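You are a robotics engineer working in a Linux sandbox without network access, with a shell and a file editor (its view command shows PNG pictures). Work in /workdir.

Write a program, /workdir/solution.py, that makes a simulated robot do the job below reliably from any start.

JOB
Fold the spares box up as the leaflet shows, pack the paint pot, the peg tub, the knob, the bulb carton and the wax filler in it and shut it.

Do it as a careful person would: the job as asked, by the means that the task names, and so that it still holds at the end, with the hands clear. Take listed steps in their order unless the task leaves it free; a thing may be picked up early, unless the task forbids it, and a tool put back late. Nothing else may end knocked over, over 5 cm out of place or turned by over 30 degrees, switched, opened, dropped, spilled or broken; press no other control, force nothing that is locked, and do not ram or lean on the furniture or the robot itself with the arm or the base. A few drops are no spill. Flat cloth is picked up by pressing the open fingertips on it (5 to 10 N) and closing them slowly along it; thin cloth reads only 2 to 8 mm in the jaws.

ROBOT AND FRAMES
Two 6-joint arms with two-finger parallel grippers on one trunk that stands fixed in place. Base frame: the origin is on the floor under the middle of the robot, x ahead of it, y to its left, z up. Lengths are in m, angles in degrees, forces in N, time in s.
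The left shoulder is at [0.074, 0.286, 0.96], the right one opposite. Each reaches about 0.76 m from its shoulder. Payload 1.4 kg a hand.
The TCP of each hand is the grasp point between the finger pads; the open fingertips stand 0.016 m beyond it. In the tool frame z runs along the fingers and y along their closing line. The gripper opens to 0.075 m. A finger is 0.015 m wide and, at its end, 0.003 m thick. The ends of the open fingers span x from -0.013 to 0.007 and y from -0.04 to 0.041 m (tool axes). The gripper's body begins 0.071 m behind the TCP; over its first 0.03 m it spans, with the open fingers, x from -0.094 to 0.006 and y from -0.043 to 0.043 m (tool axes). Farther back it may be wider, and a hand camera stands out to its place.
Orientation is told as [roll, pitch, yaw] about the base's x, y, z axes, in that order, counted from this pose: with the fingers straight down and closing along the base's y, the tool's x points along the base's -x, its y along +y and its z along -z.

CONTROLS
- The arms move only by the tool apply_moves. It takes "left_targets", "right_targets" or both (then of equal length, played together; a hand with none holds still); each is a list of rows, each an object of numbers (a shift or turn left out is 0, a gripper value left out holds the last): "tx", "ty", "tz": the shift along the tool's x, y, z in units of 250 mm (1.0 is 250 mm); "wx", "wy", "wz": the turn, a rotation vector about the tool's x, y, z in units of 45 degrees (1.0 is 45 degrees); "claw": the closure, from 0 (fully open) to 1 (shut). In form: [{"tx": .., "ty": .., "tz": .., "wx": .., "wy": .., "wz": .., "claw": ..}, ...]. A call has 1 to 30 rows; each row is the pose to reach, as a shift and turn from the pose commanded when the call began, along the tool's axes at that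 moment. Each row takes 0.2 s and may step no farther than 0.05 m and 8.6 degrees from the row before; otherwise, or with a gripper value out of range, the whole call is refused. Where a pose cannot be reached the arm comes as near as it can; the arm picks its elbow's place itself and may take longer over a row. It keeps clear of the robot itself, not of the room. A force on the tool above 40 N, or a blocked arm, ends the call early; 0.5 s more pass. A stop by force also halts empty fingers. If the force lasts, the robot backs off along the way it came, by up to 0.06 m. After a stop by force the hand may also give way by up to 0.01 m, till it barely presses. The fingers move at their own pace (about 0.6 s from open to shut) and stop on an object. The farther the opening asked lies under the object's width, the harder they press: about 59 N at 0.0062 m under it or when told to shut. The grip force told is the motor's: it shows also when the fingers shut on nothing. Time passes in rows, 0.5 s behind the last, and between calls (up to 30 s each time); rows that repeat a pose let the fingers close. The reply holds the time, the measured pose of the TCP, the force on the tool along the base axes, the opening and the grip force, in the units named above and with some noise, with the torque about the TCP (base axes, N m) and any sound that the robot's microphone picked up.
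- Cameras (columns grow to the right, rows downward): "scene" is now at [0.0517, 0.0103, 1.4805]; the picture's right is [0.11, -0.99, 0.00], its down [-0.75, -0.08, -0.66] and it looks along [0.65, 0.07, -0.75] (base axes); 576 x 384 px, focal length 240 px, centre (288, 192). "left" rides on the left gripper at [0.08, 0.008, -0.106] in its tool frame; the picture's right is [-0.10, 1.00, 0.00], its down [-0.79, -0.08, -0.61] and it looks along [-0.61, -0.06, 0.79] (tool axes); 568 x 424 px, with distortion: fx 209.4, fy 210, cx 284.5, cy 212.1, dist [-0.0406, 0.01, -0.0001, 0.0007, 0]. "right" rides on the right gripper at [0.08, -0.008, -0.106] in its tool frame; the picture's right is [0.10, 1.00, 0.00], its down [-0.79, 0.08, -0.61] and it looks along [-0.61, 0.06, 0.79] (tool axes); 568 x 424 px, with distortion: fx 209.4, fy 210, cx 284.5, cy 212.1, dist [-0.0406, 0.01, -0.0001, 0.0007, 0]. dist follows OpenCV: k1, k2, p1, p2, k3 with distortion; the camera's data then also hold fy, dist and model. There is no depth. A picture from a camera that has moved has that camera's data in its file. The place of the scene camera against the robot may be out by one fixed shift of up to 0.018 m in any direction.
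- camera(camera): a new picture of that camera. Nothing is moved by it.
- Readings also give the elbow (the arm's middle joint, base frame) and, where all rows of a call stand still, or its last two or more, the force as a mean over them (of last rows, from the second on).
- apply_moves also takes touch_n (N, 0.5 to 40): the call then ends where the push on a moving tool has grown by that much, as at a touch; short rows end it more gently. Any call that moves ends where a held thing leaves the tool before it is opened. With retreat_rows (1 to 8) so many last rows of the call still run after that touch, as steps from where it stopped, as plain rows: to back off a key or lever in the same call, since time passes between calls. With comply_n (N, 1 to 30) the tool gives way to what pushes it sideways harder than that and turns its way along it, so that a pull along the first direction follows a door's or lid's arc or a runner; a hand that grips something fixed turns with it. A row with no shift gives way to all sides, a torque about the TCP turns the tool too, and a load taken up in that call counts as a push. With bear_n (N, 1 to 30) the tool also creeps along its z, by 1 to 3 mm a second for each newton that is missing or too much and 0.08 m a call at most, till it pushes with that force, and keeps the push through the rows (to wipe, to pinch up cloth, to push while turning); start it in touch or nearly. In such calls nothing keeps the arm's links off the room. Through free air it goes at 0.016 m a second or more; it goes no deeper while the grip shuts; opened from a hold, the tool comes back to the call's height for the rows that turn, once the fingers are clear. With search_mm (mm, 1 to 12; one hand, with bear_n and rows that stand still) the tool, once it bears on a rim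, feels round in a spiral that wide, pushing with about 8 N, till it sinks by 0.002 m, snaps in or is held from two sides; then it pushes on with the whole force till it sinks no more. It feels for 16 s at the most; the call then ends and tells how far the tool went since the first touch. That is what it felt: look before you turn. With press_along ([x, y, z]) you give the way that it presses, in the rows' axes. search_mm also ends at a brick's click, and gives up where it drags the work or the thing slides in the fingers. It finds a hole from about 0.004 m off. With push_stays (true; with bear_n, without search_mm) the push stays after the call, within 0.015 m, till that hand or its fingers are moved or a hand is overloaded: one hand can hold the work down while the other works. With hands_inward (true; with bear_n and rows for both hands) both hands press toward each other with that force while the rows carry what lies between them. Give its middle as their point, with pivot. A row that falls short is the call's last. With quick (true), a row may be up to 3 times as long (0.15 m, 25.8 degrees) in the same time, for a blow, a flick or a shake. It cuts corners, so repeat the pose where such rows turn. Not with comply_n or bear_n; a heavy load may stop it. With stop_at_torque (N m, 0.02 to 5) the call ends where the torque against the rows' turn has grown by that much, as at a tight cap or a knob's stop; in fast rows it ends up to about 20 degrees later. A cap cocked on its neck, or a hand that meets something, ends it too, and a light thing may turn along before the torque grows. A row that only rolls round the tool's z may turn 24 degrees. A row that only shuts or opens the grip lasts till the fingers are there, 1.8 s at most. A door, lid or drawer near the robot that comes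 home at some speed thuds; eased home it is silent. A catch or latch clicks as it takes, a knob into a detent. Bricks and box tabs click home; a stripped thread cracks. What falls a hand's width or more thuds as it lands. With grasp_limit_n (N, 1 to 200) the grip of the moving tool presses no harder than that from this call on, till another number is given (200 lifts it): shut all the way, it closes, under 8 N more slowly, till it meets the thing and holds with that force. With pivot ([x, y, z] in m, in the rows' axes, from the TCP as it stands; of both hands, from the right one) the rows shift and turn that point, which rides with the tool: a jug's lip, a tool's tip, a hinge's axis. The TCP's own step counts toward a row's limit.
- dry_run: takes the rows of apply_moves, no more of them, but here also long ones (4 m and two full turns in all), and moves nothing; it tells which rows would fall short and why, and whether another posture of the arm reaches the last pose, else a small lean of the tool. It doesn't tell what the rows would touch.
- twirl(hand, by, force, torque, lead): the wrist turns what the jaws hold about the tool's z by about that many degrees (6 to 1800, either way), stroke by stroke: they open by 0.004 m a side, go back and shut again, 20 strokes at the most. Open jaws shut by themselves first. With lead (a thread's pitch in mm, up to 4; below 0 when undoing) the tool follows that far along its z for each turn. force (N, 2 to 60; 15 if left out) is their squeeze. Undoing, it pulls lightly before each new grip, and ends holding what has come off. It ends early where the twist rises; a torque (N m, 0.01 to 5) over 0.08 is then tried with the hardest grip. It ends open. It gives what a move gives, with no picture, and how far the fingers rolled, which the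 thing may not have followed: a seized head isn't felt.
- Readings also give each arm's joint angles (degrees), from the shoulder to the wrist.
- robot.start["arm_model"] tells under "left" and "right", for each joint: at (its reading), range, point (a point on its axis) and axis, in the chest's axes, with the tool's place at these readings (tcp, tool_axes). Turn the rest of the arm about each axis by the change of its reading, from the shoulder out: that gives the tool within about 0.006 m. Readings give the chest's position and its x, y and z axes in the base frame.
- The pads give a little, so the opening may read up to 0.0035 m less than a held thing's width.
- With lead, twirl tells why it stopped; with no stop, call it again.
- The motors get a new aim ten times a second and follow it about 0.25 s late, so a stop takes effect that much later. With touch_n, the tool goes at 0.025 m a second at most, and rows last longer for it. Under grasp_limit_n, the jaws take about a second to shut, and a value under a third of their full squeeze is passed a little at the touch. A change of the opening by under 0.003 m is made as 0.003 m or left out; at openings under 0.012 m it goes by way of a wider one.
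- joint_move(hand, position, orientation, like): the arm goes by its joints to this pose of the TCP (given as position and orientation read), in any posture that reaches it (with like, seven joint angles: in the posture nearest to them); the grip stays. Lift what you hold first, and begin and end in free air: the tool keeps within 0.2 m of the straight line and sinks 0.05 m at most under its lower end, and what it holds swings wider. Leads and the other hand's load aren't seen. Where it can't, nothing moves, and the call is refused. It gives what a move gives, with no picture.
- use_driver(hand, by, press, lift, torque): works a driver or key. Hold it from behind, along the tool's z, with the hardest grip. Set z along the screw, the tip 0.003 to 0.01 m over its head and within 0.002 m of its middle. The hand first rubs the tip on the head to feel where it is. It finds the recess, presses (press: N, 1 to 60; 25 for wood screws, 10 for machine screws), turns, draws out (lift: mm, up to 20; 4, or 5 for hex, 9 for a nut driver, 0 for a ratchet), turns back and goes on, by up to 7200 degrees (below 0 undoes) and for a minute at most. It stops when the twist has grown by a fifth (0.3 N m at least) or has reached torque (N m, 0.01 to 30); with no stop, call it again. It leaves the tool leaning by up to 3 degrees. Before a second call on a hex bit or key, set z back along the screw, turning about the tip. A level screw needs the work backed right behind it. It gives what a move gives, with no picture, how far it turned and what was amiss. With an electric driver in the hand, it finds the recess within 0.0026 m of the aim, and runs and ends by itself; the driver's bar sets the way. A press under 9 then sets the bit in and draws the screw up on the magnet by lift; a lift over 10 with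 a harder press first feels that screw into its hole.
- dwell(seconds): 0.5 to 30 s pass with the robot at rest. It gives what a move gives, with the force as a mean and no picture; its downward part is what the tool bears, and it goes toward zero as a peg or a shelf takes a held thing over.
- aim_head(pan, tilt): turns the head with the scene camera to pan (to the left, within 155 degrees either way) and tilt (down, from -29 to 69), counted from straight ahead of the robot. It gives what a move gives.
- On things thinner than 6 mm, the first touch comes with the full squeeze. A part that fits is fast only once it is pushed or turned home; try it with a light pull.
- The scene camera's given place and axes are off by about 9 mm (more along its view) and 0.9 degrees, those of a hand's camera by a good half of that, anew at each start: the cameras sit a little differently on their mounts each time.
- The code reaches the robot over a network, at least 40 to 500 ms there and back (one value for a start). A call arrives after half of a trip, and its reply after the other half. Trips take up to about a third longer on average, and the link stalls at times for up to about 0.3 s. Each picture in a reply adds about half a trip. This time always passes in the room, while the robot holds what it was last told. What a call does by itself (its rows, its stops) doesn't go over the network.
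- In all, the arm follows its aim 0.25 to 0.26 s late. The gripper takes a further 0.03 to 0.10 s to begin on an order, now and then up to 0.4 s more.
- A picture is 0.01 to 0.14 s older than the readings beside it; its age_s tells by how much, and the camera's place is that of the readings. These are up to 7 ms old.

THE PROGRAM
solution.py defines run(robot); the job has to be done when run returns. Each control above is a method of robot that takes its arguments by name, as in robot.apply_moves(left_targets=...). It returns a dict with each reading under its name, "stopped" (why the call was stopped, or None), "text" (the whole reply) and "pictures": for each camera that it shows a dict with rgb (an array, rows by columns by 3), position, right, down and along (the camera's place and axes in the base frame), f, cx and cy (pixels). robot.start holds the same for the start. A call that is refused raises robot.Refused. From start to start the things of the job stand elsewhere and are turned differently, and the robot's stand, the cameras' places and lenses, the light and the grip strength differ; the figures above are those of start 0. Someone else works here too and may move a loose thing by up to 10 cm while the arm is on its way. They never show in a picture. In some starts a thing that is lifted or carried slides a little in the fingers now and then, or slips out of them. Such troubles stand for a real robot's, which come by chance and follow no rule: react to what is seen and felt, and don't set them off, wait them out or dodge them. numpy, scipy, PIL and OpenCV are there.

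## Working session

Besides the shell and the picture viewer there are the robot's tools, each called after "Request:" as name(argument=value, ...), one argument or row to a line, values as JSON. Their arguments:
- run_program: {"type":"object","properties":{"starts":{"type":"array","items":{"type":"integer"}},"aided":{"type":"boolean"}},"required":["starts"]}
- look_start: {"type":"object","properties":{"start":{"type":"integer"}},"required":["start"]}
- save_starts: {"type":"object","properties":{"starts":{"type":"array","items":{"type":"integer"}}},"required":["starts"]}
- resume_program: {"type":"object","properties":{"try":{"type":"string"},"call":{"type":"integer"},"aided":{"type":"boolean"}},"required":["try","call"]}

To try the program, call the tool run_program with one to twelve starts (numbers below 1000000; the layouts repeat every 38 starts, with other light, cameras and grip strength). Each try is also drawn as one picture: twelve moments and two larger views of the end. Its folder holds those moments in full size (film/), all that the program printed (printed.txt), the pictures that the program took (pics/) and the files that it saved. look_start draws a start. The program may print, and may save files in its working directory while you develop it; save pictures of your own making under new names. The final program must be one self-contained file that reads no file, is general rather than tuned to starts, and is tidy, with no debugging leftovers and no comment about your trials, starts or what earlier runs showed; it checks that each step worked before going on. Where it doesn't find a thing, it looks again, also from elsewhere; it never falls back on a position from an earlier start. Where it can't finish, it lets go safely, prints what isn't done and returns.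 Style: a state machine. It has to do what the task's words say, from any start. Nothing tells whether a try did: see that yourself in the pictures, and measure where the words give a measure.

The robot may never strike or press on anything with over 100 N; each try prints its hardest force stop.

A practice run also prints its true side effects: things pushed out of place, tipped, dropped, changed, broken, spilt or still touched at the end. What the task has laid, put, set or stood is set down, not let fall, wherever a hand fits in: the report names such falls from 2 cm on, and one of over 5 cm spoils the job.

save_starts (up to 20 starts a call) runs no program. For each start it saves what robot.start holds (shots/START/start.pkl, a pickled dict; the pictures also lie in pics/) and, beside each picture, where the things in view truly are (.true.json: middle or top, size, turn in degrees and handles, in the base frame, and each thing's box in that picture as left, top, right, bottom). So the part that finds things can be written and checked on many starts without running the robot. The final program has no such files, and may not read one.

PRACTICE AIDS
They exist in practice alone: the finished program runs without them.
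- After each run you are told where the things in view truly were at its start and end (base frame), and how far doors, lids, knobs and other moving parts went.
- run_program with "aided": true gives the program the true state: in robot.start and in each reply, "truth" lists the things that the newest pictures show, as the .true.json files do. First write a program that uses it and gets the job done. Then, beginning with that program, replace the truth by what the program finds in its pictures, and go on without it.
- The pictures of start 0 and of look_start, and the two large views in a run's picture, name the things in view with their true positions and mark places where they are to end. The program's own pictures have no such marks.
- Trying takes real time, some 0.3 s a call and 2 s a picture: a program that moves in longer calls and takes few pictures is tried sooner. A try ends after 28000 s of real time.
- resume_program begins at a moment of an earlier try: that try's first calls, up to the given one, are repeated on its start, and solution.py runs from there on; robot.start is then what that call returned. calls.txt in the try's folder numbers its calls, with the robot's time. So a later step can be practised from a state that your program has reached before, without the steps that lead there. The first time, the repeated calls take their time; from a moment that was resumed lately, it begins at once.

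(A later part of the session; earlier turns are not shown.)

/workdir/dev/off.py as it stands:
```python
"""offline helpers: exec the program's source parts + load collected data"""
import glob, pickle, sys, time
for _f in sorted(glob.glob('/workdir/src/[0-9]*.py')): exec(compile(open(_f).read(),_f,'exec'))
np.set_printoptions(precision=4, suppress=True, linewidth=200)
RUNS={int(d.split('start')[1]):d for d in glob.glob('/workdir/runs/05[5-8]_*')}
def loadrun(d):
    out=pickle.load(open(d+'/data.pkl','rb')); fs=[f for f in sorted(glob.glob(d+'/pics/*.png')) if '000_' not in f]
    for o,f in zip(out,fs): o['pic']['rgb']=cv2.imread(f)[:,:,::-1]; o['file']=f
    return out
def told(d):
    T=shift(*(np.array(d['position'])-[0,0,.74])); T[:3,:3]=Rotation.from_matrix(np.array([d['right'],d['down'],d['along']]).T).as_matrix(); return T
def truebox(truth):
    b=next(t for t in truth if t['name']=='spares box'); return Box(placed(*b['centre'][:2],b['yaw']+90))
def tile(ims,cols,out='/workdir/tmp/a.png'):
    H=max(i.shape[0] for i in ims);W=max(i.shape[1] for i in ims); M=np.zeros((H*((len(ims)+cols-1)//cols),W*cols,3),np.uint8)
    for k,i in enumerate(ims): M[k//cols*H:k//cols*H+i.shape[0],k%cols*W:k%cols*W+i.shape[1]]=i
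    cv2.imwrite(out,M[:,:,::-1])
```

```bash
cd /workdir && cat src/6_folds.py src/7_performer.py
```

```text
# ---------------------------------------------------------------------------------------------
# The folds. Each is written in the box frame; `do` is a Rehearsal or the Performer.
#
# A fresh crease is stiff and springs flat again unless it is bent past about 30 degrees. After
# that it is soft, and comes back to about two thirds of the fold: so all folds go well past square.
# ---------------------------------------------------------------------------------------------

SET_TIME = 7  # seconds for which a fold is held
ONE_CARD, DOUBLE_WALL = (0.001, 0.006), (0.005, 0.013)  # what the jaws read on them

# The flaps that are folded by gripping and twisting: the way up, and a frame on the crease.
FLAPS = {'left side': (LEFT, shift(0, SIDE_Y, CARD / 2)),
         'right side': (RIGHT, shift(0, -SIDE_Y, CARD / 2)),
         'left lid wing': (LEFT, shift(0.21, WING_Y, CARD / 2)),
         'right lid wing': (RIGHT, shift(0.21, -WING_Y, CARD / 2)),
         'lid flap': (LEFT, shift(FLAP_X, 0, CARD / 2) @ turn(Z, -90))}


def flap_grip(name, angle, pitch):
    """Fingers on both faces of a flap that stands at this angle."""
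    side, crease = FLAPS[name]
    return crease @ turn(X, side * angle) @ shift(y=side * 0.019) @ leaning(side, 90, pitch)


def wall_grip(side, angle, pitch):
    return flap_grip(f'{SIDE_NAME[side]} side', angle, pitch)


def front_grip(side, lean, along=0.035):
    """Fingers on both faces of the finished front wall."""
    return shift(-0.0735, side * along, 0.022) @ leaning(side, lean, 0, -90 * side)


def wall_holds(box):
    """Grips on the walls that stand, each with what the jaws should read."""
    holds = [(wall_grip(side, box.angles[f'{name} side'], pitch), ONE_CARD) for pitch in (15, 0, 30, -20)
             for side, name in SIDE_NAME.items() if box.angles[f'{name} side'] > 60]
    if box.angles['inner wall'] > 75:
        holds += [(front_grip(side, lean, 0.0), DOUBLE_WALL) for lean in (0, 20, -20) for side in SIDE_NAME]
    return holds


def nosed_up(angle):
    """The box tipped on its front edge, so that the lid leaves the table."""
    return turn(Y, -angle, (-0.078, 0, 0))


def take(do, side, pose, gap, reads):
    """Come down over a wall, check on the way that the box still lies there, and grip it."""
    do.reach(side, backed(pose, 0.055), gap)
    do.look(side)
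    do.move(side, [pose], gap)
    do.grip(side, reads)


def take_side_wall(do, side, pitch):
    take(do, side, wall_grip(side, do.angle(f'{SIDE_NAME[side]} side'), pitch), 0.04, ONE_CARD)


def let_go(do, side, pose, gap=0.025):
    do.jaws(side, gap)
    do.move(side, [backed(pose, 0.055)])
    do.leave(side)


def pin_pose(side, y, pitch):
    return shift(0, y, CARD) @ leaning(side, 20, pitch)


def pin(do, side, pose, force):
    """Hold the card down with closed fingers."""
    do.reach(side, backed(pose, 0.06), 0.0)
    do.look(side)
    do.move(side, [raised(pose, 0.01)])
    do.press(side, pose, force)
    return pose


def unpin(do, side, pose):
    do.move(side, [pose], step=0.008)
    do.move(side, [backed(pose, 0.07)])


def start_side_by_edge(do, side, pitch):
    """Pin one side and lift the blank by its other edge, till that side's crease has given."""
    def on_edge(angle, push):
        (cos, sin), (half_cos, _) = cos_sin(angle), cos_sin(angle / 2)
        tip = shift(0, side * (SIDE_Y - 0.26 * cos + push * half_cos), (0.26 - push / 2) * sin)
        return tip @ turn(Y, -0.6 * angle - pitch) @ leaning(-side, 8) @ shift(y=side * FULL_GAP / 2)

    beside = on_edge(0, -0.018)
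    do.reach(-side, raised(beside, 0.06), FULL_GAP)
    pinned = pin(do, side, pin_pose(side, side * 0.124, pitch), 18)
    do.move(-side, [raised(beside, 0.012)])
    floor = do.table_offset(-side, beside)
    path = [(0, 0.0), (0, 0.035)] + [(angle, 0.035 + angle * 2e-4) for angle in span(8, 46)]
    do.move(-side, [raised(on_edge(*at), floor - 0.001) for at in path], step=0.008)
    do.wait(2)
    path = [(angle, 0.03) for angle in span(38, 8)] + [(3, 0.025), (2, -0.015)]
    do.move(-side, [raised(on_edge(*at), floor) for at in path], step=0.012)
    do.move(-side, [raised(beside, 0.06)])
    unpin(do, side, pinned)


def start_side_by_wall(do, side, pitch):
    """Pin one side and lift the blank by the opposite wall, till that side's crease has given."""
    def lifted(angle):
        return turn(X, -side * angle, (0, side * SIDE_Y, CARD / 2)) @ wall_grip(-side, 85 - 0.7 * angle, pitch)

    take_side_wall(do, -side, pitch)
    pinned = pin(do, side, pin_pose(side, side * 0.124, pitch), 17)
    do.move(-side, [lifted(angle) for angle in span(0, 60)])
    do.wait(2)
    do.move(-side, [lifted(angle) for angle in span(60, 0)])
    let_go(do, -side, lifted(0))
    unpin(do, side, pinned)


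def scoop_pose(name, pitch, gap, out, height):
    """Open jaws aslant before a flap, the lower fingertip so far out from the crease."""
    side, crease = FLAPS[name]
    pose = crease @ shift(0, side * out, height - CARD / 2) @ leaning(side, 57, pitch)
    return pose @ shift(y=np.sign(pose[2, 1]) * gap / 2)


def twist_up(do, side, name, pitch, top):
    """Fold a gripped flap right over, which presses the rest of the box on the table."""
    do.move(side, [flap_grip(name, angle, pitch) for angle in span(45, top)])
    do.wait(SET_TIME)
    do.move(side, [flap_grip(name, angle, pitch) for angle in span(top, 88)])
    do.expect({name: 0.69 * top - 15})
    do.jaws(side, 0.025)
    do.move(side, [raised(flap_grip(name, 88, pitch), 0.055)])


def fold_side(do, side, pitch, helper_pitch):
    name = f'{SIDE_NAME[side]} side'
    if do.angle(f'{SIDE_NAME[-side]} side') > 50:
        start_side_by_wall(do, side, helper_pitch)
    else:
        start_side_by_edge(do, side, helper_pitch)
    do.expect({name: max(9, do.angle(name))})
    do.reach(side, scoop_pose(name, pitch, 0.03, 0.062, 0.05), 0.03)
    pinned = pin(do, -side, pin_pose(-side, 0.0, helper_pitch), 12)
    do.look(side)
    do.move(side, [scoop_pose(name, pitch, 0.03, 0.06, 0.014)])
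    floor = do.table_offset(side, scoop_pose(name, pitch, 0.03, 0.06, 0.003)) + 0.003
    path = ((0.058, 0.001), (0.042, 0.002), (0.031, 0.005), (0.023, 0.022), (0.015, 0.04), (0.006, 0.02))
    do.move(side, [scoop_pose(name, pitch, 0.03, out, floor + height) for out, height in path], step=0.008)
    do.move(side, [flap_grip(name, 45, pitch)])
    do.grip(side, ONE_CARD)
    unpin(do, -side, pinned)
    do.leave(-side)
    twist_up(do, side, name, pitch, 137)


def fold_ear(do, side, end, askew, pitch, helper_pitch):
    """Twist an ear in while the other hand holds the opposite wall. The jaws start askew to it."""
    name, wall = f'{SIDE_NAME[side]} {end} ear', f'{SIDE_NAME[side]} side'
    way = -1 if end == 'front' else 1

    def grip(wall_angle, angle, jaw_angle):
        panel = Box(np.eye(4), {wall: wall_angle, name: angle}).frame(name)
        askew_by = turn(Y, -way * (jaw_angle - angle))
        return (panel @ shift(way * (EAR_X + 0.022), side * 0.13, CARD / 2) @ askew_by
                @ turn(X, -90 * side) @ turn(Z, 90 - 90 * way) @ leaning(side, 0, pitch))

    take_side_wall(do, -side, helper_pitch)
    first = do.angle(name)
    jaws = max(askew, first)
    do.reach(side, backed(grip(do.angle(wall), first, jaws), 0.05), 0.07)
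    do.look(side)
    do.move(side, [grip(do.angle(wall), first, jaws)])
    do.move(side, [grip(77, first + (jaws - first) / 3, jaws)], 0.0)
    do.grip(side, ONE_CARD)
    do.move(side, [grip(76, angle, angle) for angle in span(jaws, 140)])
    do.wait(SET_TIME)
    do.move(side, [grip(76, angle, angle) for angle in span(140, 85)])
    do.expect({name: 80})
    let_go(do, side, grip(76, 85, 85))
    let_go(do, -side, wall_grip(-side, do.angle(f'{SIDE_NAME[-side]} side'), helper_pitch))


def raise_front_wall(do, side, slide, pitch):
    """Stand the box on its nose: the table then folds the front wall up."""
    def tipped(angle):
        nose = shift(slide * angle / 85, 0, -0.004 * min(1, angle / 10))
        wall = upright + (89 - upright) * min(1, angle / 20)
        return nose @ turn(Y, -angle, (-WALL_X, 0, CARD / 2)) @ shift(x=0.01) @ wall_grip(side, wall, pitch)

    upright = do.angle(f'{SIDE_NAME[side]} side')
    take(do, side, tipped(0), 0.04, ONE_CARD)
    do.move(side, [tipped(angle) for angle in span(0, 85)])
    do.wait(SET_TIME)
    do.move(side, [tipped(angle) for angle in span(85, 0)])
    do.expect({'front wall': 40})
    let_go(do, side, tipped(0))


def roll_front_wall(do, side, lean, helper_pitch):
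    """Push the front flap up and over the ears with the back of a finger, then pinch it home."""
    def inner_tip(x, z, gap):
        pose = shift(x, side * 0.03, z) @ leaning(side, lean, 0, -90 * side)
        return pose @ shift(y=-np.sign(pose[0, 1]) * gap / 2)

    def behind_edge(angle):
        cos, sin = cos_sin(angle)
        return -WALL_X - 0.1 * cos - 0.004, 0.1 * sin - 0.013

    take_side_wall(do, -side, helper_pitch)
    do.move(-side, [wall_grip(-side, 90, helper_pitch)])
    first = min(do.angle('front wall'), 60)
    x, z = behind_edge(first)
    do.reach(side, inner_tip(x - 0.018, z + 0.05, 0), 0.0)
    path = [(x - 0.018, z)] + [behind_edge(angle) for angle in span(first, 90, 12)]
    path += [(-0.0735 + 0.036 * sin, 0.05 + 0.036 * cos) for cos, sin in map(cos_sin, (0, 20))]
    do.move(side, [inner_tip(*at, 0) for at in path], step=0.012)
    do.move(side, [inner_tip(-0.0735 + 0.036 * sin, 0.05 + 0.036 * cos, 0.05)
                   for cos, sin in map(cos_sin, (45, 70, 90))], 0.05, step=0.012)
    do.expect({'front wall': 90, 'wall top': 70, 'inner wall': 30})
    let_go(do, -side, wall_grip(-side, 90, helper_pitch))
    for x, z, gap in ((-0.043, 0.03, 0.05), (-0.05, 0.025, 0.04), (-0.052, 0.01, 0.036),
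                      (-0.056, -0.003, 0.029), (-0.06, -0.008, 0.022), (-0.062, 0.015, 0.02)):
        do.move(side, [inner_tip(x, z, gap)], gap, step=0.012)
    click_inner_wall(do, side, lean)


def click_inner_wall(do, side, lean):
    """Pinch the double wall, and let the pads slide down it: they drag the tabs into their slots."""
    high = front_grip(side, lean, 0.03)
    for squeeze in (11, 16, 22, 22):
        do.move(side, [high])
        if do.jaws(side, 0.0) < DOUBLE_WALL[1]:
            do.jaws(side, 0.0, squeeze)
            do.press(side, raised(high, -0.016), 1.2 * squeeze)
            if do.heard('click'):
                break
        do.jaws(side, 0.0, 5)
    else:
        raise Setback('the tabs did not click home')
    do.move(side, [raised(high, -0.012)], step=0.008)
    do.expect({'front wall': 90, 'wall top': 80, 'inner wall': 100}
              | {f'{name} {part}': 89 for name in SIDE_NAME.values() for part in ('side', 'front ear')})
    let_go(do, side, high, 0.03)


def fold_lid_flap(do, name, pitch, lean, along):
    """One hand tips the box, so that the other gets a finger under a flap of the lid."""
    side = FLAPS[name][0]
    hold = front_grip(-side, lean, along)
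    do.reach(side, scoop_pose(name, pitch, 0.06, 0.07, 0.05), 0.06)
    take(do, -side, hold, 0.035, DOUBLE_WALL)
    do.look(side)
    do.move(-side, [nosed_up(7) @ hold])
    do.move(side, [scoop_pose(name, pitch, 0.06, 0.07, 0.016)])
    floor = do.table_offset(side, scoop_pose(name, pitch, 0.06, 0.07, 0.003)) + 0.003
    do.move(side, [scoop_pose(name, pitch, 0.06, 0.018, floor + 0.002)], step=0.01)
    do.move(-side, [hold])
    do.move(side, [scoop_pose(name, pitch, 0.03, out, floor + 0.02) for out in (0.014, 0.006)], 0.03, step=0.008)
    do.move(side, [flap_grip(name, 45, pitch)])
    do.grip(side, ONE_CARD)
    if name != 'lid flap':
        let_go(do, -side, hold, 0.03)
    twist_up(do, side, name, pitch, 145)
    if name == 'lid flap':
        overfold_lid_flap(do, side, pitch)
        let_go(do, -side, hold, 0.03)


def overfold_lid_flap(do, side, pitch):
    """Press the flap flat on the lid, so that it comes to lean inward and clears the front wall."""
    def finger(x, z):
        return shift(x, 0, z) @ turn(Z, -90) @ leaning(side, 0, pitch)

    do.move(side, [finger(FLAP_X + 0.025, 0.07)], 0.0)
    path = [(FLAP_X + 0.025, 0.026)] + [(FLAP_X + 0.004 - 0.028 * sin, 0.003 + 0.026 * cos)
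                                        for cos, sin in map(cos_sin, span(0, 75, 15))]
    do.move(side, [finger(*at) for at in path] + [finger(FLAP_X - 0.024, -0.003)], step=0.008)
    do.wait(SET_TIME + 2)
    do.move(side, [finger(*at) for at in path[:0:-1]] + [finger(FLAP_X + 0.01, 0.07)], step=0.015)
    do.expect({'lid flap': 104})


def raise_back_wall(do, side, pitch, lean, along):
    """Tip the box, put closed fingers under the lid close to the back wall, and lever it up."""
    def rod(angle, depth, y=0.075, x=0.165):
        lid = Box(np.eye(4), {'back wall': angle}).frame('lid')
        return shift(*carry(lid, np.array([[x, side * y, depth]]))[0]) @ leaning(side, 48, pitch - angle / 5)

    hold = front_grip(-side, lean, along)
    do.reach(side, raised(rod(0, 0.007, 0.15), 0.06), 0.0)
    take(do, -side, hold, 0.035, DOUBLE_WALL)
    do.look(side)
    do.move(-side, [nosed_up(9) @ hold])
    do.move(side, [rod(0, 0.007, 0.15), rod(0, 0.007, 0.085)], step=0.012)
    do.move(-side, [raised(hold, -0.012)])
    lead, last = 0.015, -90
    for _ in range(24):  # the arm is soft: it is led on from where the fingers have got to
        x, _, z = do.tip(side)
        angle = np.degrees(np.arctan2(z, x - WALL_X))
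        if angle > 85:
            break
        lead = min(lead + 0.008, 0.045) if angle - last < 4 else 0.025 if angle > 30 else lead
        last = angle
        do.move(side, [rod(angle, lead)], step=0.015)
    do.wait(SET_TIME)
    do.move(side, [rod(angle, -0.01) for angle in span(80, 40, 20)] + [rod(35, -0.02, 0.17)])
    do.expect({'back wall': 42, 'lid': 4})
    let_go(do, -side, hold, 0.03)


# ---------------------------------------------------------------------------------------------
# Carrying the steps out
# ---------------------------------------------------------------------------------------------

OWN_CAMERA, OTHER_CAMERA = (0.0007, 0.002), (0.003, 0.006)  # slack of a camera's shift and turn


class Performer:
    """Carries steps out with the rig, and keeps track of the box."""

    def __init__(self, rig, planner, box):
        self.rig, self.planner, self.box = rig, planner, box

    def angle(self, name):
        return self.box.angles[name]

    def expect(self, angles):
        self.box = self.box.changed(angles)

    def move(self, side, poses, gap=None, step=0.02):
        self.rig.move(side, self.box.pose @ np.array(poses), gap, step)

    def travel(self, side, pose, gap=None, **load):
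        """Take a hand through free air to a pose in the work frame."""
        rig, arm = self.rig, self.rig.arms[side]
        if arm.reach(pose)[1] < -0.004:
            raise Setback(f'the {arm.name} hand cannot reach')
        rig.swing(side, self.planner.route(side, rig.joints(side), arm.joints_for(pose),
                                           rig.joints(-side), self.box, **load), gap)

    def reach(self, side, pose, gap):
        self.travel(side, self.box.pose @ pose, gap)

    def leave(self, side):
        if norm(vector_from(inv(self.rig.pose(side)) @ watching_pose(side))) > 0.06:
            self.travel(side, watching_pose(side), FULL_GAP)

    def tip(self, side):
        return (inv(self.box.pose) @ self.rig.pose(side))[:3, 3]

    def table_offset(self, side, pose):
        """Press lightly on the table, and tell how much higher than in this pose the hand stays."""
        self.press(side, raised(pose, -0.003), 2)
        return np.clip(self.tip(side)[2] - pose[2, 3], -0.002, 0.008)

    def wait(self, seconds):
        self.rig.wait(seconds)

    def jaws(self, side, gap, force=200):
        return self.rig.jaws(side, gap, force)

    def heard(self, sound):
        """Whether there was such a sound since the hands last came clear."""
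        return sound in self.rig.sounds

    def grip(self, side, reads):
        gap = self.rig.jaws(side, 0.0)
        if not reads[0] < gap < reads[1]:
            raise Setback(f'the jaws read {gap * 1000:.0f} mm where they should hold the card')

    def press(self, side, pose, force):
        self.rig.move(side, [self.rig.arms[side].pushing(self.box.pose @ pose, -force * Z)], step=0.005)

    def track(self, pictures, slacks, place_slack, crease_slack, reaches):
        """Fit the box to pictures. Returns the cameras' poses and how well the edges agree."""
        creases = [crease_slack if self.angle(name) > 3 else crease_slack / 5 for name in BLANK.names[1:]]
        self.box, poses, _ = fit_box(self.box, pictures, np.r_[place_slack, creases], slacks, reaches)
        found, expected = agreement(self.box, pictures, poses).sum(1)
        return poses, found / max(expected, 1)

    def look(self, side):
        """Find the box again as this hand sees it, just before the hand goes for it."""
        before = place_of(self.box.pose)
        pictures = [self.rig.picture(side), self.rig.picture()]
        agreed = self.track(pictures, (OWN_CAMERA, OTHER_CAMERA), (0.006, 0.006, 2), 5,
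                            (0.012, 0.008, 0.005, 0.003, 0.003))[1]
        if agreed < 0.55 or distance_between(place_of(self.box.pose), before) > 0.03:
            raise Setback('the box is not where it was')

    def inspect(self, doubtful=()):
        """With both hands clear, find the box and how far these creases are folded."""
        for side in (LEFT, RIGHT):
            self.leave(side)
        self.rig.sounds = ''
        pictures = [self.rig.picture(side) for side in (None, LEFT, RIGHT)]
        slacks = [OTHER_CAMERA] * 3
        self.track(pictures, slacks, (0.02, 0.02, 6), 8, (0.03, 0.02, 0.012, 0.006, 0.003))

    def slide(self, goal):
        """Slide the box towards a place, as far as one hand can: by a wall, if one stands."""
        side, hold, reads, path = self.planner.slide_hold(self.box, self.planner.slide_path(self.box, goal))
        if reads:
            take(self, side, hold, 0.04, reads)
        else:
            pin(self, side, hold, 3)
        path += (place_of(self.box.pose) - path[0]) * np.linspace(1, 0, len(path))[:, None]
        drag = 1.5 * unit((path[-1] - path[0]) * [1, 1, 0]) - 3 * Z
        aim = self.rig.arms[side].pushing(placed(*path.T) @ hold, drag * (not reads))
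        self.rig.move(side, aim, step=0.015)
        self.box = self.box.changed(pose=placed(*path[-1]))
        if reads:
            let_go(self, side, hold)
        else:
            unpin(self, side, hold)
```

```bash
cd /workdir && cat src/9_job.py dev/build dev/patch.py dev/lg dev/pic
```

```text
# ---------------------------------------------------------------------------------------------
# The job as a state machine: each state is a method that returns the next one
# ---------------------------------------------------------------------------------------------

# The leaflet's steps in their order; the folds within one step are free. For each fold: the angles
# that show it done, its moves, and the styles in which these can be made, the best first.
Fold = collections.namedtuple('Fold', 'least step styles')
LEAFLET = [
    {f'{name} side': Fold({f'{name} side': 62}, partial(fold_side, side=side),
                          dict(pitch=(20, 30, 10, 0), helper_pitch=(15, 0, 30)))
     for side, name in SIDE_NAME.items()},
    {f'{name} {end} ear': Fold({f'{name} {end} ear': 60}, partial(fold_ear, side=side, end=end),
                               dict(askew=(45,), pitch=(0, 10, -10, 20, -20), helper_pitch=(20,)))
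     for side, name in SIDE_NAME.items() for end in ('front', 'back')},
    {'front wall': Fold({'front wall': 25}, raise_front_wall,
                        dict(side=(LEFT, RIGHT), slide=(0.09, 0.05, 0.12), pitch=(-15,)))},
    {'inner wall': Fold({'front wall': 80, 'wall top': 60, 'inner wall': 75}, roll_front_wall,
                        dict(side=(RIGHT, LEFT), lean=(0, 10), helper_pitch=(0, -15, 15)))},
    {name: Fold({name: 75}, partial(fold_lid_flap, name=name),
                dict(pitch=(30, 38, 20), lean=(0, 20), along=(0.035,)))
     for name in ('lid flap', 'left lid wing', 'right lid wing')},
    {'back wall': Fold({'back wall': 25}, raise_back_wall,
                       dict(side=(LEFT, RIGHT), pitch=(20, 30), lean=(0, 20), along=(0.04,)))}]
FOLDS = {name: fold for step in LEAFLET for name, fold in step.items()}
MOST_TRIES, MOST_SETBACKS = 4, 25


class Job:
    def __init__(self, robot):
        self.rig = Rig(robot)
        self.room = self.planner = self.do = self.task = self.style = self.to_fold = None
        self.tries = collections.Counter()

    def run(self, state):
        while state:
            try:
                state = state()
            except Setback as setback:
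                print(f'Setback: {setback}.')
                self.tries['setbacks'] += 1
                state = self.recover if self.tries['setbacks'] < MOST_SETBACKS else self.give_up

    def survey(self):
        """Clear the view, and find the blank, the table's edges and what else stands there."""
        rig = self.rig
        for side, arm in rig.arms.items():
            x, y, _ = rig.pose(side)[:3, 3]
            lifted = (shift(max(x, 0.3), y, 0.3) @ turn(Z, np.degrees(np.arctan2(y - arm.foot[1], 0.25)))
                      @ leaning(side, pitch=30))
            rig.swing(side, [arm.joints_for(pose) for pose in (lifted, parked_pose(side))], FULL_GAP)
        rig.reading = rig.robot.aim_head(**HEAD)
        rig.scene_error, rig.colours = np.eye(4), {}
        picture = rig.picture()
        blank, poses, _ = fit_box(search_blank(picture), [picture], np.r_[0.02, 0.02, 4, FIXED_CREASES],
                                  [(0.012, 0.015)], (0.02, 0.02, 0.01, 0.006, 0.003, 0.003))
        found, expected = agreement(blank, [picture], poses).sum(1)
        if found < max(60, 0.7 * expected):
            raise Setback('the flat blank is not to be seen')
        rig.scene_error, picture.pose = inv(picture.pose) @ poses[0], poses[0]
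        rig.colours[None] = picture.card_colours(blank)
        self.room = Room(picture, blank)
        board = MAP_POINTS[self.room.board].mean(0)
        self.room.spares = np.array([fit_spare(name, [picture], board, 0.17, BOARD_HEIGHT)[0][:3, 3]
                                     for name in SPARES])
        self.planner = Planner(rig, self.room)
        self.do = Performer(rig, self.planner, blank)
        return self.calibrate

    def calibrate(self):
        """Let each hand see the blank from all sides, to learn where the hands truly are."""
        rig, blank, sightings, fingertips = self.rig, self.do.box, [], {}
        for side in rig.arms:
            pictures = []
            for pose in self.planner.calibration_views(side, blank):
                self.do.travel(side, pose, FULL_GAP)
                pictures.append(rig.picture(side))
                sighting = sight_blank(pictures[-1], blank)
                if sighting:
                    sightings.append((side, pictures[-1], *sighting))
                    if sum(seen[0] == side for seen in sightings) == 1:
                        calibrate(rig, sightings, fingertips)
            self.do.travel(side, parked_pose(side))
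            colours = [picture.colours for by, picture, *_ in sightings if by == side]
            if len(colours) < 5:
                raise Setback('the blank was not seen often enough')
            fingertips[side], rig.colours[side] = fingertip_pixels(pictures), np.median(colours, 0)
        picture = rig.picture()
        found, expected = agreement(blank, [picture], [picture.pose]).sum(1)
        if found < 0.7 * expected:
            raise Setback('the blank was moved')
        calibrate(rig, sightings, fingertips)
        self.task = 'left side'
        return self.inspect

    def inspect(self):
        """See how far the job has got, and take up the first thing that is not done."""
        self.do.inspect(FOLDS[self.task].least if self.task in FOLDS else ())
        for step in LEAFLET:
            self.to_fold = [name for name, fold in step.items()
                            if any(self.do.angle(crease) < least for crease, least in fold.least.items())]
            if self.to_fold:
                return self.position
        return None

    def best_fold(self, places):
        """Of the folds that are due, the first with ample room, or else the one with the most."""
        plans = []
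        for name in self.to_fold:
            plans.append((*self.planner.choose(FOLDS[name].step, FOLDS[name].styles, self.do.box, places), name))
            if plans[-1][0] > AMPLE - 0.008:
                break
        return max(plans, key=lambda plan: plan[0])

    def position(self):
        """Slide the box to where both arms can do one of the folds that are due."""
        room, _, self.style, self.task = self.best_fold(place_of(self.do.box.pose)[None])
        if room < ENOUGH:
            best, place, _, task = self.best_fold(self.planner.places_for(self.do.box))
            if best > room + 0.005 and self.tries[task, 'slide'] < 5:
                self.tries[task, 'slide'] += 1
                self.do.slide(place)
                self.do.inspect()
                return self.position
        return self.fold

    def fold(self):
        self.tries[self.task] += 1
        if self.style is None or self.tries[self.task] > MOST_TRIES:
            return self.give_up
        FOLDS[self.task].step(self.do, **self.style)
        return self.inspect

    def recover(self):
        """Let go of everything and draw back."""
        for side in self.rig.arms:
            self.rig.resync(side)
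            if self.rig.pose(side)[2, 3] < 0.12:
                self.rig.jaws(side, max(self.rig.gap(side), 0.025))
                self.rig.move(side, [raised(backed(self.rig.pose(side), 0.03), 0.05)])
        return self.inspect if self.task else self.survey

    def give_up(self):
        print(f'Not done: {self.task}.')


def run(robot):
    job = Job(robot)
    job.run(job.survey)
#!/usr/bin/env python3
"""dev/build [final] [key=value ...] [resume=RUN:CALL] [exp=file]"""
import sys,glob,base64
src=''.join(open(f).read() for f in sorted(glob.glob('/workdir/src/[0-9]*.py')))
if sys.argv[1:]!=['final']:
    opt={k:(int(v) if v.lstrip('-').isdigit() else v) for k,v in (a.split('=') for a in sys.argv[1:])}; st=''
    if 'resume' in opt:
        r,c=opt['resume'].split(':'); d=sorted(glob.glob('/workdir/runs/%s*'%r))[0]; c=int(c); import pickle,zlib
        f=max((int(f.split('_')[-1][:-4]),f) for f in glob.glob(d+'/state_*.pkl') if int(f.split('_')[-1][:-4])<=c)[1]; S=pickle.loads(zlib.decompress(open(f,'rb').read()))
        for n,side,C,*_ in pickle.load(open(d+'/moves.pkl','rb')):
            if S['n']<n<=c: S['rig']['commanded'][side]=C
        S['n']=c; st=base64.b64encode(zlib.compress(pickle.dumps(S))).decode(); print(f,S['state'])
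    src+='\nOPT=%r\n'%opt+open('/workdir/dev/patch.py').read()+(open(opt['exp']).read() if 'exp' in opt else '')+'\nSTATE=%r\n'%st
compile(src,'s','exec'); open('/workdir/solution.py','w').write(src)
# ======================= DEV PATCH =======================
import builtins, pickle, time, base64, zlib, traceback
_LOG=open('log.txt','w')
def print(*a): builtins.print(*a,file=_LOG); _LOG.flush()
SHORT={'left side':'LS','right side':'RS','left front ear':'LFE','right front ear':'RFE','left back ear':'LBE','right back ear':'RBE','front wall':'FW','wall top':'WT','inner wall':'IW','back wall':'BW','lid':'LID','lid flap':'TK','left lid wing':'LW','right lid wing':'RW'}
class D: pics=0; n=0; truth={}; G=None; looks=[]; job=None; last={}; t=0
class Proxy:
    def __init__(s,r): s._r=r; s.start=r.start; s.Refused=r.Refused
    def __getattr__(s,k):
        f=getattr(s._r,k)
        def g(**kw):
            D.n+=1; r=f(**kw); D.t=r.get('t',D.t)
            if k=='camera':
                for t in r.get('truth') or []: D.truth[t['name']]=dict(t,call=D.n)
                D.pics+=1; open('piclist.txt','a').write('%d %s\n'%(D.n,kw['camera']))
            else:
                x=[l for l in r['text'].split('\n') if l.strip() and not l.startswith(('left_','right_','chest','head','t:','left joints','right joints','stopped in'))]
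                if r.get('stopped') or x: print('  #%d'%D.n,k,r.get('stopped') or '',' / '.join(x)[:260])
            return r
        return g
def true_box(since):
    T={k:v for k,v in D.truth.items() if v['call']>since}
    if 'spares box' not in T: return None,{},0
    b=T['spares box']; A=[(0,0)]; B=[b['centre'][:2]]
    for n,p in (('left side',(0,.1065)),('right side',(0,-.1065)),('front wall',(-.0766,0)),('back wall',(.0766,0))):
        if 'spares box '+n in T: A.append(p); B.append(T['spares box '+n]['pivot'][:2])
    A,B=np.array(A),np.array(B); yaw=b['yaw']+90
    if len(A)>2 and b['tilt']<3:
        a,c=A-A.mean(0),B-B.mean(0); yaw=np.degrees(np.arctan2((a[:,0]*c[:,1]-a[:,1]*c[:,0]).sum(),(a*c).sum()))
    P=placed(0,0,yaw); P[:2,3]=B.mean(0)-P[:2,:2]@A.mean(0)
    return (P if D.G is None else D.G@P),{k[11:]:v['now'] for k,v in T.items() if 'now' in v},b['tilt']
def fp(p): return '(%.3f %.3f %.1f)'%tuple(place_of(p))
def snap(tag='',always=True):
    n=D.n; D.job.rig.robot.camera(camera='scene'); P,A,tilt=true_box(n)
    ch={k:v for k,v in A.items() if abs(v-D.last.get(k,0))>2}; D.last.update(ch)
    mv=P is not None and distance_between(place_of(P),D.last.get('P',np.zeros(3)))>.004
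    if mv: D.last['P']=place_of(P)
    if always or ch or mv: print('  #%d'%D.n,tag,fp(P) if mv else '','tilt %d'%tilt if tilt else '',' '.join('%s=%.0f'%(SHORT[k],v) for k,v in ch.items()))
_pic=Rig.picture
def picture(self,side=None):
    p=_pic(self,side); p.call=D.n; p.index=D.pics-1; p.side=side; return p
Rig.picture=picture
def watch(name):
    f=getattr(Performer,name)
    def g(self,*a,**k):
        before=self.box; n=D.n; pics=[]; op=self.rig.picture; err=None; t0=time.process_time()
        self.rig.picture=lambda side=None:(pics.append(op(side)),pics[-1])[1]
        try: out=f(self,*a,**k)
        except Setback as e: err=e; out=None
        finally: del self.rig.picture
        if not pics:
            if err: raise err
            return out
        P,A,tilt=true_box(pics[0].call-1)
        D.looks.append(dict(kind=name,args=a,before=(before.pose,before.angles),after=(self.box.pose,self.box.angles),truth=(P,A,tilt),hands={s:(self.rig.pose(s),self.rig.gap(s),self.rig.joints(s)) for s in (1,-1)},
            pics=[dict(call=p.call,index=p.index,side=p.side,pose=p.pose,colours=p.colours,f=p.focal[0],fy=p.focal[1],cx=p.centre[0],cy=p.centre[1],dist=p.distortion) for p in pics]))
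        pickle.dump(D.looks,open('looks.pkl','wb'))
        if P is None: print(' %s #%d'%(name,D.n),fp(self.box.pose),' '.join('%s=%.0f'%(SHORT[k],v) for k,v in self.box.angles.items() if k!='floor' and abs(v-before.angles[k])>3),err or '')
        else:
            d=(place_of(self.box.pose)-place_of(P))*[1e3,1e3,1]
            if name=='inspect' or err or abs(d).max()>3 or any(abs(self.box.angles[k]-v)>5 for k,v in A.items()): print(' %s #%d'%(name,D.n),fp(P),'err %.0f %.0f %.1f'%tuple(d),'tilt %d'%tilt if tilt else '',' '.join('%s=%.0f%s'%(SHORT[k],v,'(%+.0f)'%(self.box.angles[k]-v) if abs(self.box.angles[k]-v)>3 else '') for k,v in A.items() if abs(v-D.last.get(k,0))>2 or abs(self.box.angles[k]-v)>5),err or '')
            D.last.update(A); D.last['P']=place_of(P)
            if OPT.get('truth'):
                self.box=Box(P if OPT['truth']>1 or err or abs(d).max()>6 else self.box.pose,before.angles|A); err=None
        if err: raise err
        return out
    setattr(Performer,name,g)
watch('look'); watch('inspect')
def trace(name):
    f=getattr(Performer,name)
    def g(self,side,*a,**k):
        try: return f(self,side,*a,**k)
        finally:
            if OPT.get('snap') and (OPT['snap']==1 or any(w in D.job.task for w in OPT['snap'].split(','))):
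                r=self.rig; e=(inv(self.box.pose)@r.pose(side))[:3,3]-(inv(self.box.pose)@r.aim(side))[:3,3]; fr=traceback.extract_stack()[-2]
                snap('%s %s:%d %s lag%s g%.0f F%s'%(name,fr.name[:10],fr.lineno%100,'LR'[side<0],np.int32(np.round(e*1e3)),r.gap(side)*1e3,np.int32(r.reading[r.arms[side].name+'_contact_force'])),norm(e)>.008 and name!='press' or name in('grip','jaws') and .004<r.gap(side)<.02)
    setattr(Performer,name,g)
for _n in ('move','grip','press','jaws'): trace(_n)
_send=Rig.send; D.moves=[]
def send(self,side,poses,gap=None,**k):
    out=_send(self,side,poses,gap,**k); n=self.arms[side].name
    D.moves.append((D.n,side,self.commanded[side],self.read_pose(side),self.reading[n+'_contact_force'],self.reading[n+'_ft_torque']))
    return out
Rig.send=send
def save_state(job,state):
    r=job.rig; S=dict(state=state,n=D.n,G=D.G,rig={k:v for k,v in r.__dict__.items() if k not in('robot','reading','arms','picture')},arms={s:a.__dict__ for s,a in r.arms.items()},room=job.room.__dict__,box=(job.do.box.pose,job.do.box.angles),
        job={k:v for k,v in job.__dict__.items() if k not in('rig','room','planner','do')})
    open('state_%03d.pkl'%D.n,'wb').write(zlib.compress(pickle.dumps(S)))
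def stage(name):
    f=getattr(Job,name)
    def g(self):
        if name in('position','inspect','fold') or name.startswith(('pack','shut','pick')): save_state(self,name)
        if name in ('fold',): print('== %s #%d t=%.0f'%(self.task,D.n,D.t),fp(self.do.box.pose),self.style)
        elif name not in('inspect','position'): print('== %s #%d t=%.0f'%(name,D.n,D.t))
        if name=='position' and OPT.get('until') in self.to_fold: return None
        out=f(self)
        if name=='survey':
            P=true_box(0)[0]
            if P is not None: D.G=None; D.G=self.do.box.pose@inv(true_box(0)[0]); print('gauge',fp(D.G))
        return out
    g.__name__=name; setattr(Job,name,g)
for _n in [k for k,v in vars(Job).items() if callable(v) and v.__code__.co_argcount==1]: stage(_n)
_ch=Planner.choose
def choose(self,step,styles,box,places):
    r=_ch(self,step,styles,box,places)
    if len(places)>1: print('  choose',*getattr(step,'keywords',{}).values(),'room %.0f'%(r[0]*1e3),np.round(r[1],3),*(r[2] or {}).values())
    return r
Planner.choose=choose
MOST_SETBACKS=OPT.get('setbacks',MOST_SETBACKS)
def run(robot):
    try:
        if STATE:
            S=pickle.loads(zlib.decompress(base64.b64decode(STATE))); job=D.job=Job.__new__(Job); r=job.rig=Rig.__new__(Rig); r.robot=Proxy(robot); r.sounds=''; r.__dict__.update(S['rig']); r.arms={s:Arm(s) for s in (1,-1)}
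            for s in r.arms: r.arms[s].__dict__.update(S['arms'][s])
            D.G=S['G']; D.n=S['n']; r.wait(.5); job.room=Room.__new__(Room); job.room.__dict__=S['room']; job.planner=Planner(r,job.room); job.do=Performer(r,job.planner,Box(*S['box'])); job.__dict__.update(S['job']); job.tries['setbacks']=0
            if 'experiment' in globals(): save_state(job,S['state']); return experiment(job,job.do,r)
            job.run(getattr(job,OPT.get('state',S['state'])))
        else:
            job=D.job=Job(Proxy(robot)); job.run(job.survey)
    except Exception: print(traceback.format_exc()[-1500:])
    finally: pickle.dump(D.moves,open('moves.pkl','wb')); print('END #%d t=%.0f cpu=%.0f'%(D.n,D.t,time.process_time()))
#!/bin/bash
for d in runs/$1*; do echo "--- $d"; sed -n "${2:-1},${3:-\$}p" $d/log.txt; done
#!/usr/bin/env python3
"""dev/pic RUN calls(a-b,c) [cam] [mont args] -> montage of the pictures of those calls"""
import sys,glob,os,subprocess,shutil
d=sorted(glob.glob('/workdir/runs/'+sys.argv[1]+'*'))[0]; L=[l.split() for l in open(d+'/piclist.txt')]; F=[f for f in sorted(glob.glob(d+'/pics/*.png'),key=lambda f:int(os.path.basename(f).split('_')[0])) if '/000_' not in f][-len(L):]
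R=[(int(p.split('-')[0]),int(p.split('-')[-1])) for p in sys.argv[2].split(',')]; a=sys.argv[3:]; cam=a.pop(0) if a and not a[0].startswith('-') else ''
out=[]; os.makedirs('/tmp/pp',exist_ok=True)
for (n,c),f in zip(L,F):
    if any(x<=int(n)<=y for x,y in R) and cam in c: out.append('/tmp/pp/c%s_%s.png'%(n,c)); shutil.copy(f,out[-1])
subprocess.run(['python3','/workdir/dev/mont.py']+out+a)
```

```bash
cd /workdir && dev/lg 065; dev/lg 064 | tail -30; dev/lg 063 | tail -30; cat dev/mont.py; cat tmp/m2.py; ls runs | tail -20
```

```text
--- runs/065_start14
== inner wall #379 t=515 (0.431 0.077 0.0) {'side': -1, 'lean': 10, 'helper_pitch': 0}
 look #382 (0.432 0.079 0.1) err -1 -3 -0.1  LS=75(-4) LBE=82 LFE=81 FW=44 RFE=81 
  #388 move roll_front:62 L lag[1 0 2] g2 F[0 0 0]   LS=89 LFE=86
  #391 move roll_front:68 R lag[-9  0  4] g0 F[-5 -3  1]   LFE=90 FW=90 WT=6 IW=5 RFE=91 RS=75
  #393 move roll_front:69 R lag[-7  0 18] g50 F[0 0 5] (0.435 0.077 1.1)  WT=48 IW=13 RFE=102 RS=78
  #395 jaws let_go:12 L lag[ 2 -1  2] g25 F[0 0 1]   WT=51
  #397 move let_go:13 L lag[ 0 -1 -3] g25 F[ 0  0 -1]   RBE=82
  #400 move roll_front:75 R lag[ 2  2 18] g50 F[0 0 6]   WT=80 RFE=104 RS=88
  #402 move roll_front:75 R lag[ 6  5 20] g40 F[0 0 6] (0.433 0.078 0.5)  WT=87 IW=11 RS=90
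  #404 move roll_front:75 R lag[ 6  4 29] g36 F[-1  0 10]   WT=94 IW=14 RFE=98
  #406 move roll_front:75 R lag[ 6  5 40] g30 F[-2 -2 13]   IW=21
  #407 apply_moves stopped in row 1 (right hand): the held thing left the tool; the commanded pose is now the measured one 
  #409 move roll_front:75 R lag[ 3  5 27] g21 F[-1 -1  8]   WT=98 IW=58 RFE=90
  #411 move roll_front:75 R lag[3 5 5] g21 F[0 1 2]   
  #415 jaws click_inne:84 R lag[7 5 5] g16 F[-1  0  3] (0.436 0.078 -0.3) tilt 3 WT=84 IW=82 BW=3
  #417 jaws click_inne:89 R lag[5 4 3] g16 F[ 0 -1  0]  tilt 1 
  #421 jaws click_inne:84 R lag[6 5 4] g13 F[-1  0  2]  tilt 2 WT=74 IW=97
  #423 jaws click_inne:85 R lag[6 5 4] g13 F[-1  0  1]  tilt 2 
  #425 press click_inne:86 R lag[36 48 64] g13 F[-1 -1 24]   BW=0
  #427 jaws click_inne:89 R lag[36 45 47] g15 F[ 1  2 17]   IW=99
  #429 move click_inne:83 R lag[-2 -3 -7] g15 F[ 2  3 -2] (0.426 0.072 0.2) tilt 2 
  #431 jaws click_inne:84 R lag[-3 -3 -7] g9 F[0 0 0]  tilt 1 WT=68 IW=112
  #433 jaws click_inne:85 R lag[-3 -3 -7] g9 F[0 0 0]  tilt 1 
  #435 press click_inne:86 R lag[37 54 63] g9 F[-1  0 25] (0.426 0.067 -0.1)  WT=70 IW=110
  #437 jaws click_inne:89 R lag[36 53 63] g9 F[ 0  0 23]   
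  #439 move click_inne:83 R lag[ -5  -7 -12] g9 F[ 0 -1 -1]  tilt 1 
  #441 jaws click_inne:84 R lag[ -5  -7 -12] g9 F[ 0  0 -1]  tilt 1 
  #443 jaws click_inne:85 R lag[ -5  -7 -12] g9 F[0 0 0]  tilt 1 
  #447 jaws click_inne:89 R lag[36 52 63] g9 F[ 0 -1 25]   
Setback: the tabs did not click home.
== give_up #447 t=577
Not done: inner wall.
END #447 t=577 cpu=1
--- runs/064_start14
  #431 up g30.5 F[-1.6, 0.0, -1.3] tip[-76. -31.  68.] (0.432 0.075 0.2)  WT=70 IW=109 FW=90 RFE=90 RS=88 LS=88 RBE=82 LBE=81
  #434 above g0.0 F[-3.6, -4.2, 0.0] tip[-72.   0.  55.]   
  #436 3 g0.0 F[-1.1, 0.1, 3.8] tip[-72.  -0.  52.]   
  #438 6 g0.0 F[2.3, 4.2, 7.2] tip[-72.  -0.  51.]   
  #440 10 g0.0 F[-0.8, -1.9, 11.7] tip[-74.  -0.  50.]   
  #442 15 g0.0 F[1.3, 2.5, 15.3] tip[-74.  -0.  49.]   
  #444 20 g0.0 F[-0.1, 0.3, 19.9] tip[-74.  -1.  48.]   
  #446 26 g0.0 F[-1.1, -1.1, 24.9] tip[-77.  -3.  45.]   
  #448 off g0.0 F[-0.7, -1.9, -0.9] tip[-74.  -2.  71.]   
END #448 t=576 cpu=1
--- runs/063_start14
  #414 6N g17.8 f9 (0.438 0.079 -0.6)  IW=76 FW=89 WT=87 RFE=90 RS=90 LFE=90 LS=90 RBE=82
  #416 wait g17.8 f9   
  #418 up g17.8 f10   
  #420 10N g17.8 f9   
  #422 full g9.2 f56 (0.435 0.078 0.4)  IW=108 WT=70
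  #425 down g10.3 f6   
  #428 open g30.5 f0 (0.432 0.075 0.2)  
END #428 t=557 cpu=0
import sys, cv2, numpy as np
def mont(files,out,cols=3,scale=1.0,flip=True,crop=None):
    ims=[]
    for f in files:
        a=cv2.imread(f)
        if flip and 'scene' not in f and 'film' not in f: a=a[::-1,::-1]
        if crop and (('scene' in f)==(len(crop)>4)): a=a[crop[1]:crop[3],crop[0]:crop[2]]
        a=cv2.resize(a,None,fx=scale,fy=scale,interpolation=cv2.INTER_CUBIC if scale>1 else cv2.INTER_AREA)
        cv2.putText(a,f.split('/')[-1][:-4],(3,12),cv2.FONT_HERSHEY_SIMPLEX,0.45,(0,255,255),1)
        ims.append(a)
    H=max(i.shape[0] for i in ims);W=max(i.shape[1] for i in ims)
    rows=(len(ims)+cols-1)//cols
    M=np.zeros((H*rows,W*cols,3),np.uint8)
    for k,i in enumerate(ims): M[k//cols*H:k//cols*H+i.shape[0],k%cols*W:k%cols*W+i.shape[1]]=i
    cv2.imwrite(out,M)
if __name__=='__main__':
    import argparse
    ap=argparse.ArgumentParser();ap.add_argument('files',nargs='+');ap.add_argument('-o',default='/workdir/tmp/a.png');ap.add_argument('-c',type=int,default=3);ap.add_argument('-s',type=float,default=1);ap.add_argument('-k',default=None)
    a=ap.parse_args();mont(a.files,a.o,a.c,a.s,crop=a.k and list(map(int,a.k.split(','))))
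exec(open('dev/off.py').read())
d,=glob.glob('runs/'+sys.argv[1]+'*'); lo,hi=map(int,sys.argv[2:4])
for n,s,C,Rd,F,Mo in pickle.load(open(d+'/moves.pkl','rb')):
    if lo<=n<=hi:
        arm=Arm(s); q=arm.solve(Rd)[0]; print(n,s,q.round(0),(q-arm.solve(C)[0]).round(1),F,Mo)
058_start28
058_start29
058_start30
058_start31
058_start32
058_start33
058_start34
058_start35
058_start36
058_start37
059_start1
059_start14
059_start9
060_start14
060_start9
061_start14
062_start14
063_start14
064_start14
065_start14
```

```bash
cd /workdir && ls runs/039*; cat runs/039*/log.txt | tail -40; cat runs/039*/calls.txt | tail -40; ls runs/065*; cat runs/065*/calls.txt | tail -30
```

```text
calls.txt
film
film.png
log.txt
pics
printed.txt
solution.py
616 r [342 -12 775] lag [0 0 1] [-1  0  0] F [0 1 3] g9.2  ([0.42, 0.016, 0.743], -92.0, 1) BW=-2 FW=90 IW=108 LBE=81 LFE=90 LS=88 LID=-1 RBE=78 RFE=90 RS=88 WT=72
9.7
616 r [341 -11 774] lag [ 1  0 -8] [-1  0  0] F [0 1 8] g9.2  BW=-1 FW=90 IW=107 LBE=81 LFE=90 LS=88 LID=-1 RBE=78 RFE=90 RS=88 WT=73
10.3
617 r [342 -11 773] lag [  0   0 -17] [-1  0  0] F [-1  0 10] g9.2  BW=-1 FW=90 IW=104 LBE=81 LFE=90 LS=89 LID=-1 RBE=78 RFE=90 RS=89 WT=76
10.7
   ODD ['heard: click, click']
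618 r [341 -10 762] lag [  1  -1 -17] [-1  0  0] F [-1  0  8] g9.2  ([0.42, 0.016, 0.742], -92.0, 1) BW=-1 FW=90 IW=99 LBE=81 LFE=90 LS=89 RBE=78 RFE=90 RS=89 WT=81
   X ['heard: click, click']
5.8
619 r [341 -10 757] lag [  1  -1 -22] [-1  0  0] F [-2 -2 13] g9.5  ([0.42, 0.016, 0.742], -93.0, 0) FW=90 IW=99 LBE=81 LFE=90 LS=89 RBE=78 RFE=90 RS=89 WT=82
5.7
621 r [338 -13 763] lag [ 4  2 12] [ 0 -1  1] F [-1 -2 -1] g9.5  ([0.418, 0.014, 0.744], -93.0, 1) FW=90 IW=99 LBE=81 LFE=90 LS=89 RBE=78 RFE=90 RS=89 WT=82
622 r [338 -14 764] lag [ 4  3 11] [ 0 -2  1] F [0 0 0] g30.5  ([0.417, 0.014, 0.742], -93.0, 0) FW=90 IW=98 LBE=81 LFE=90 LS=89 RBE=78 RFE=90 RS=89 WT=81
   T  FW=90 IW=98 LBE=81 LFE=90 LS=89 RBE=78 RFE=90 RS=89 WT=81
309 587.4 s camera
310 590.4 s apply_moves
311 592.4 s apply_moves
312 593.6 s apply_moves
313 594.5 s apply_moves
314 594.6 s camera
315 595.6 s apply_moves
316 595.7 s camera
317 596.8 s apply_moves
318 596.8 s camera
319 597.8 s apply_moves
320 597.9 s camera
321 598.9 s apply_moves
322 599.0 s camera
323 599.8 s apply_moves
324 599.8 s camera
325 600.6 s apply_moves
326 600.7 s camera
327 601.7 s apply_moves
328 604.0 s apply_moves
329 604.8 s apply_moves
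330 606.3 s apply_moves
331 607.2 s apply_moves
332 608.5 s apply_moves
333 609.3 s apply_moves
334 610.6 s apply_moves
335 611.9 s apply_moves
336 612.7 s apply_moves
337 612.8 s camera
338 614.5 s apply_moves
339 615.8 s apply_moves
340 616.5 s apply_moves
341 617.3 s apply_moves
342 618.5 s apply_moves
343 619.3 s apply_moves
344 619.4 s camera
345 620.9 s apply_moves
346 621.9 s apply_moves
347 621.9 s camera
348 622.0 s camera
calls.txt
film
film.png
log.txt
looks.pkl
moves.pkl
piclist.txt
pics
printed.txt
solution.py
state_379.pkl
418 548.0 s apply_moves
419 548.1 s camera
420 549.4 s apply_moves
421 549.5 s camera
422 550.8 s apply_moves
423 550.9 s camera
424 555.1 s apply_moves
425 555.1 s camera
426 556.4 s apply_moves
427 556.5 s camera
428 558.2 s apply_moves
429 558.3 s camera
430 559.6 s apply_moves
431 559.6 s camera
432 560.5 s apply_moves
433 560.5 s camera
434 565.9 s apply_moves
435 566.0 s camera
436 566.8 s apply_moves
437 566.8 s camera
438 568.6 s apply_moves
439 568.7 s camera
440 569.5 s apply_moves
441 569.6 s camera
442 570.5 s apply_moves
443 570.6 s camera
444 576.0 s apply_moves
445 576.0 s camera
446 576.8 s apply_moves
447 576.9 s camera
```

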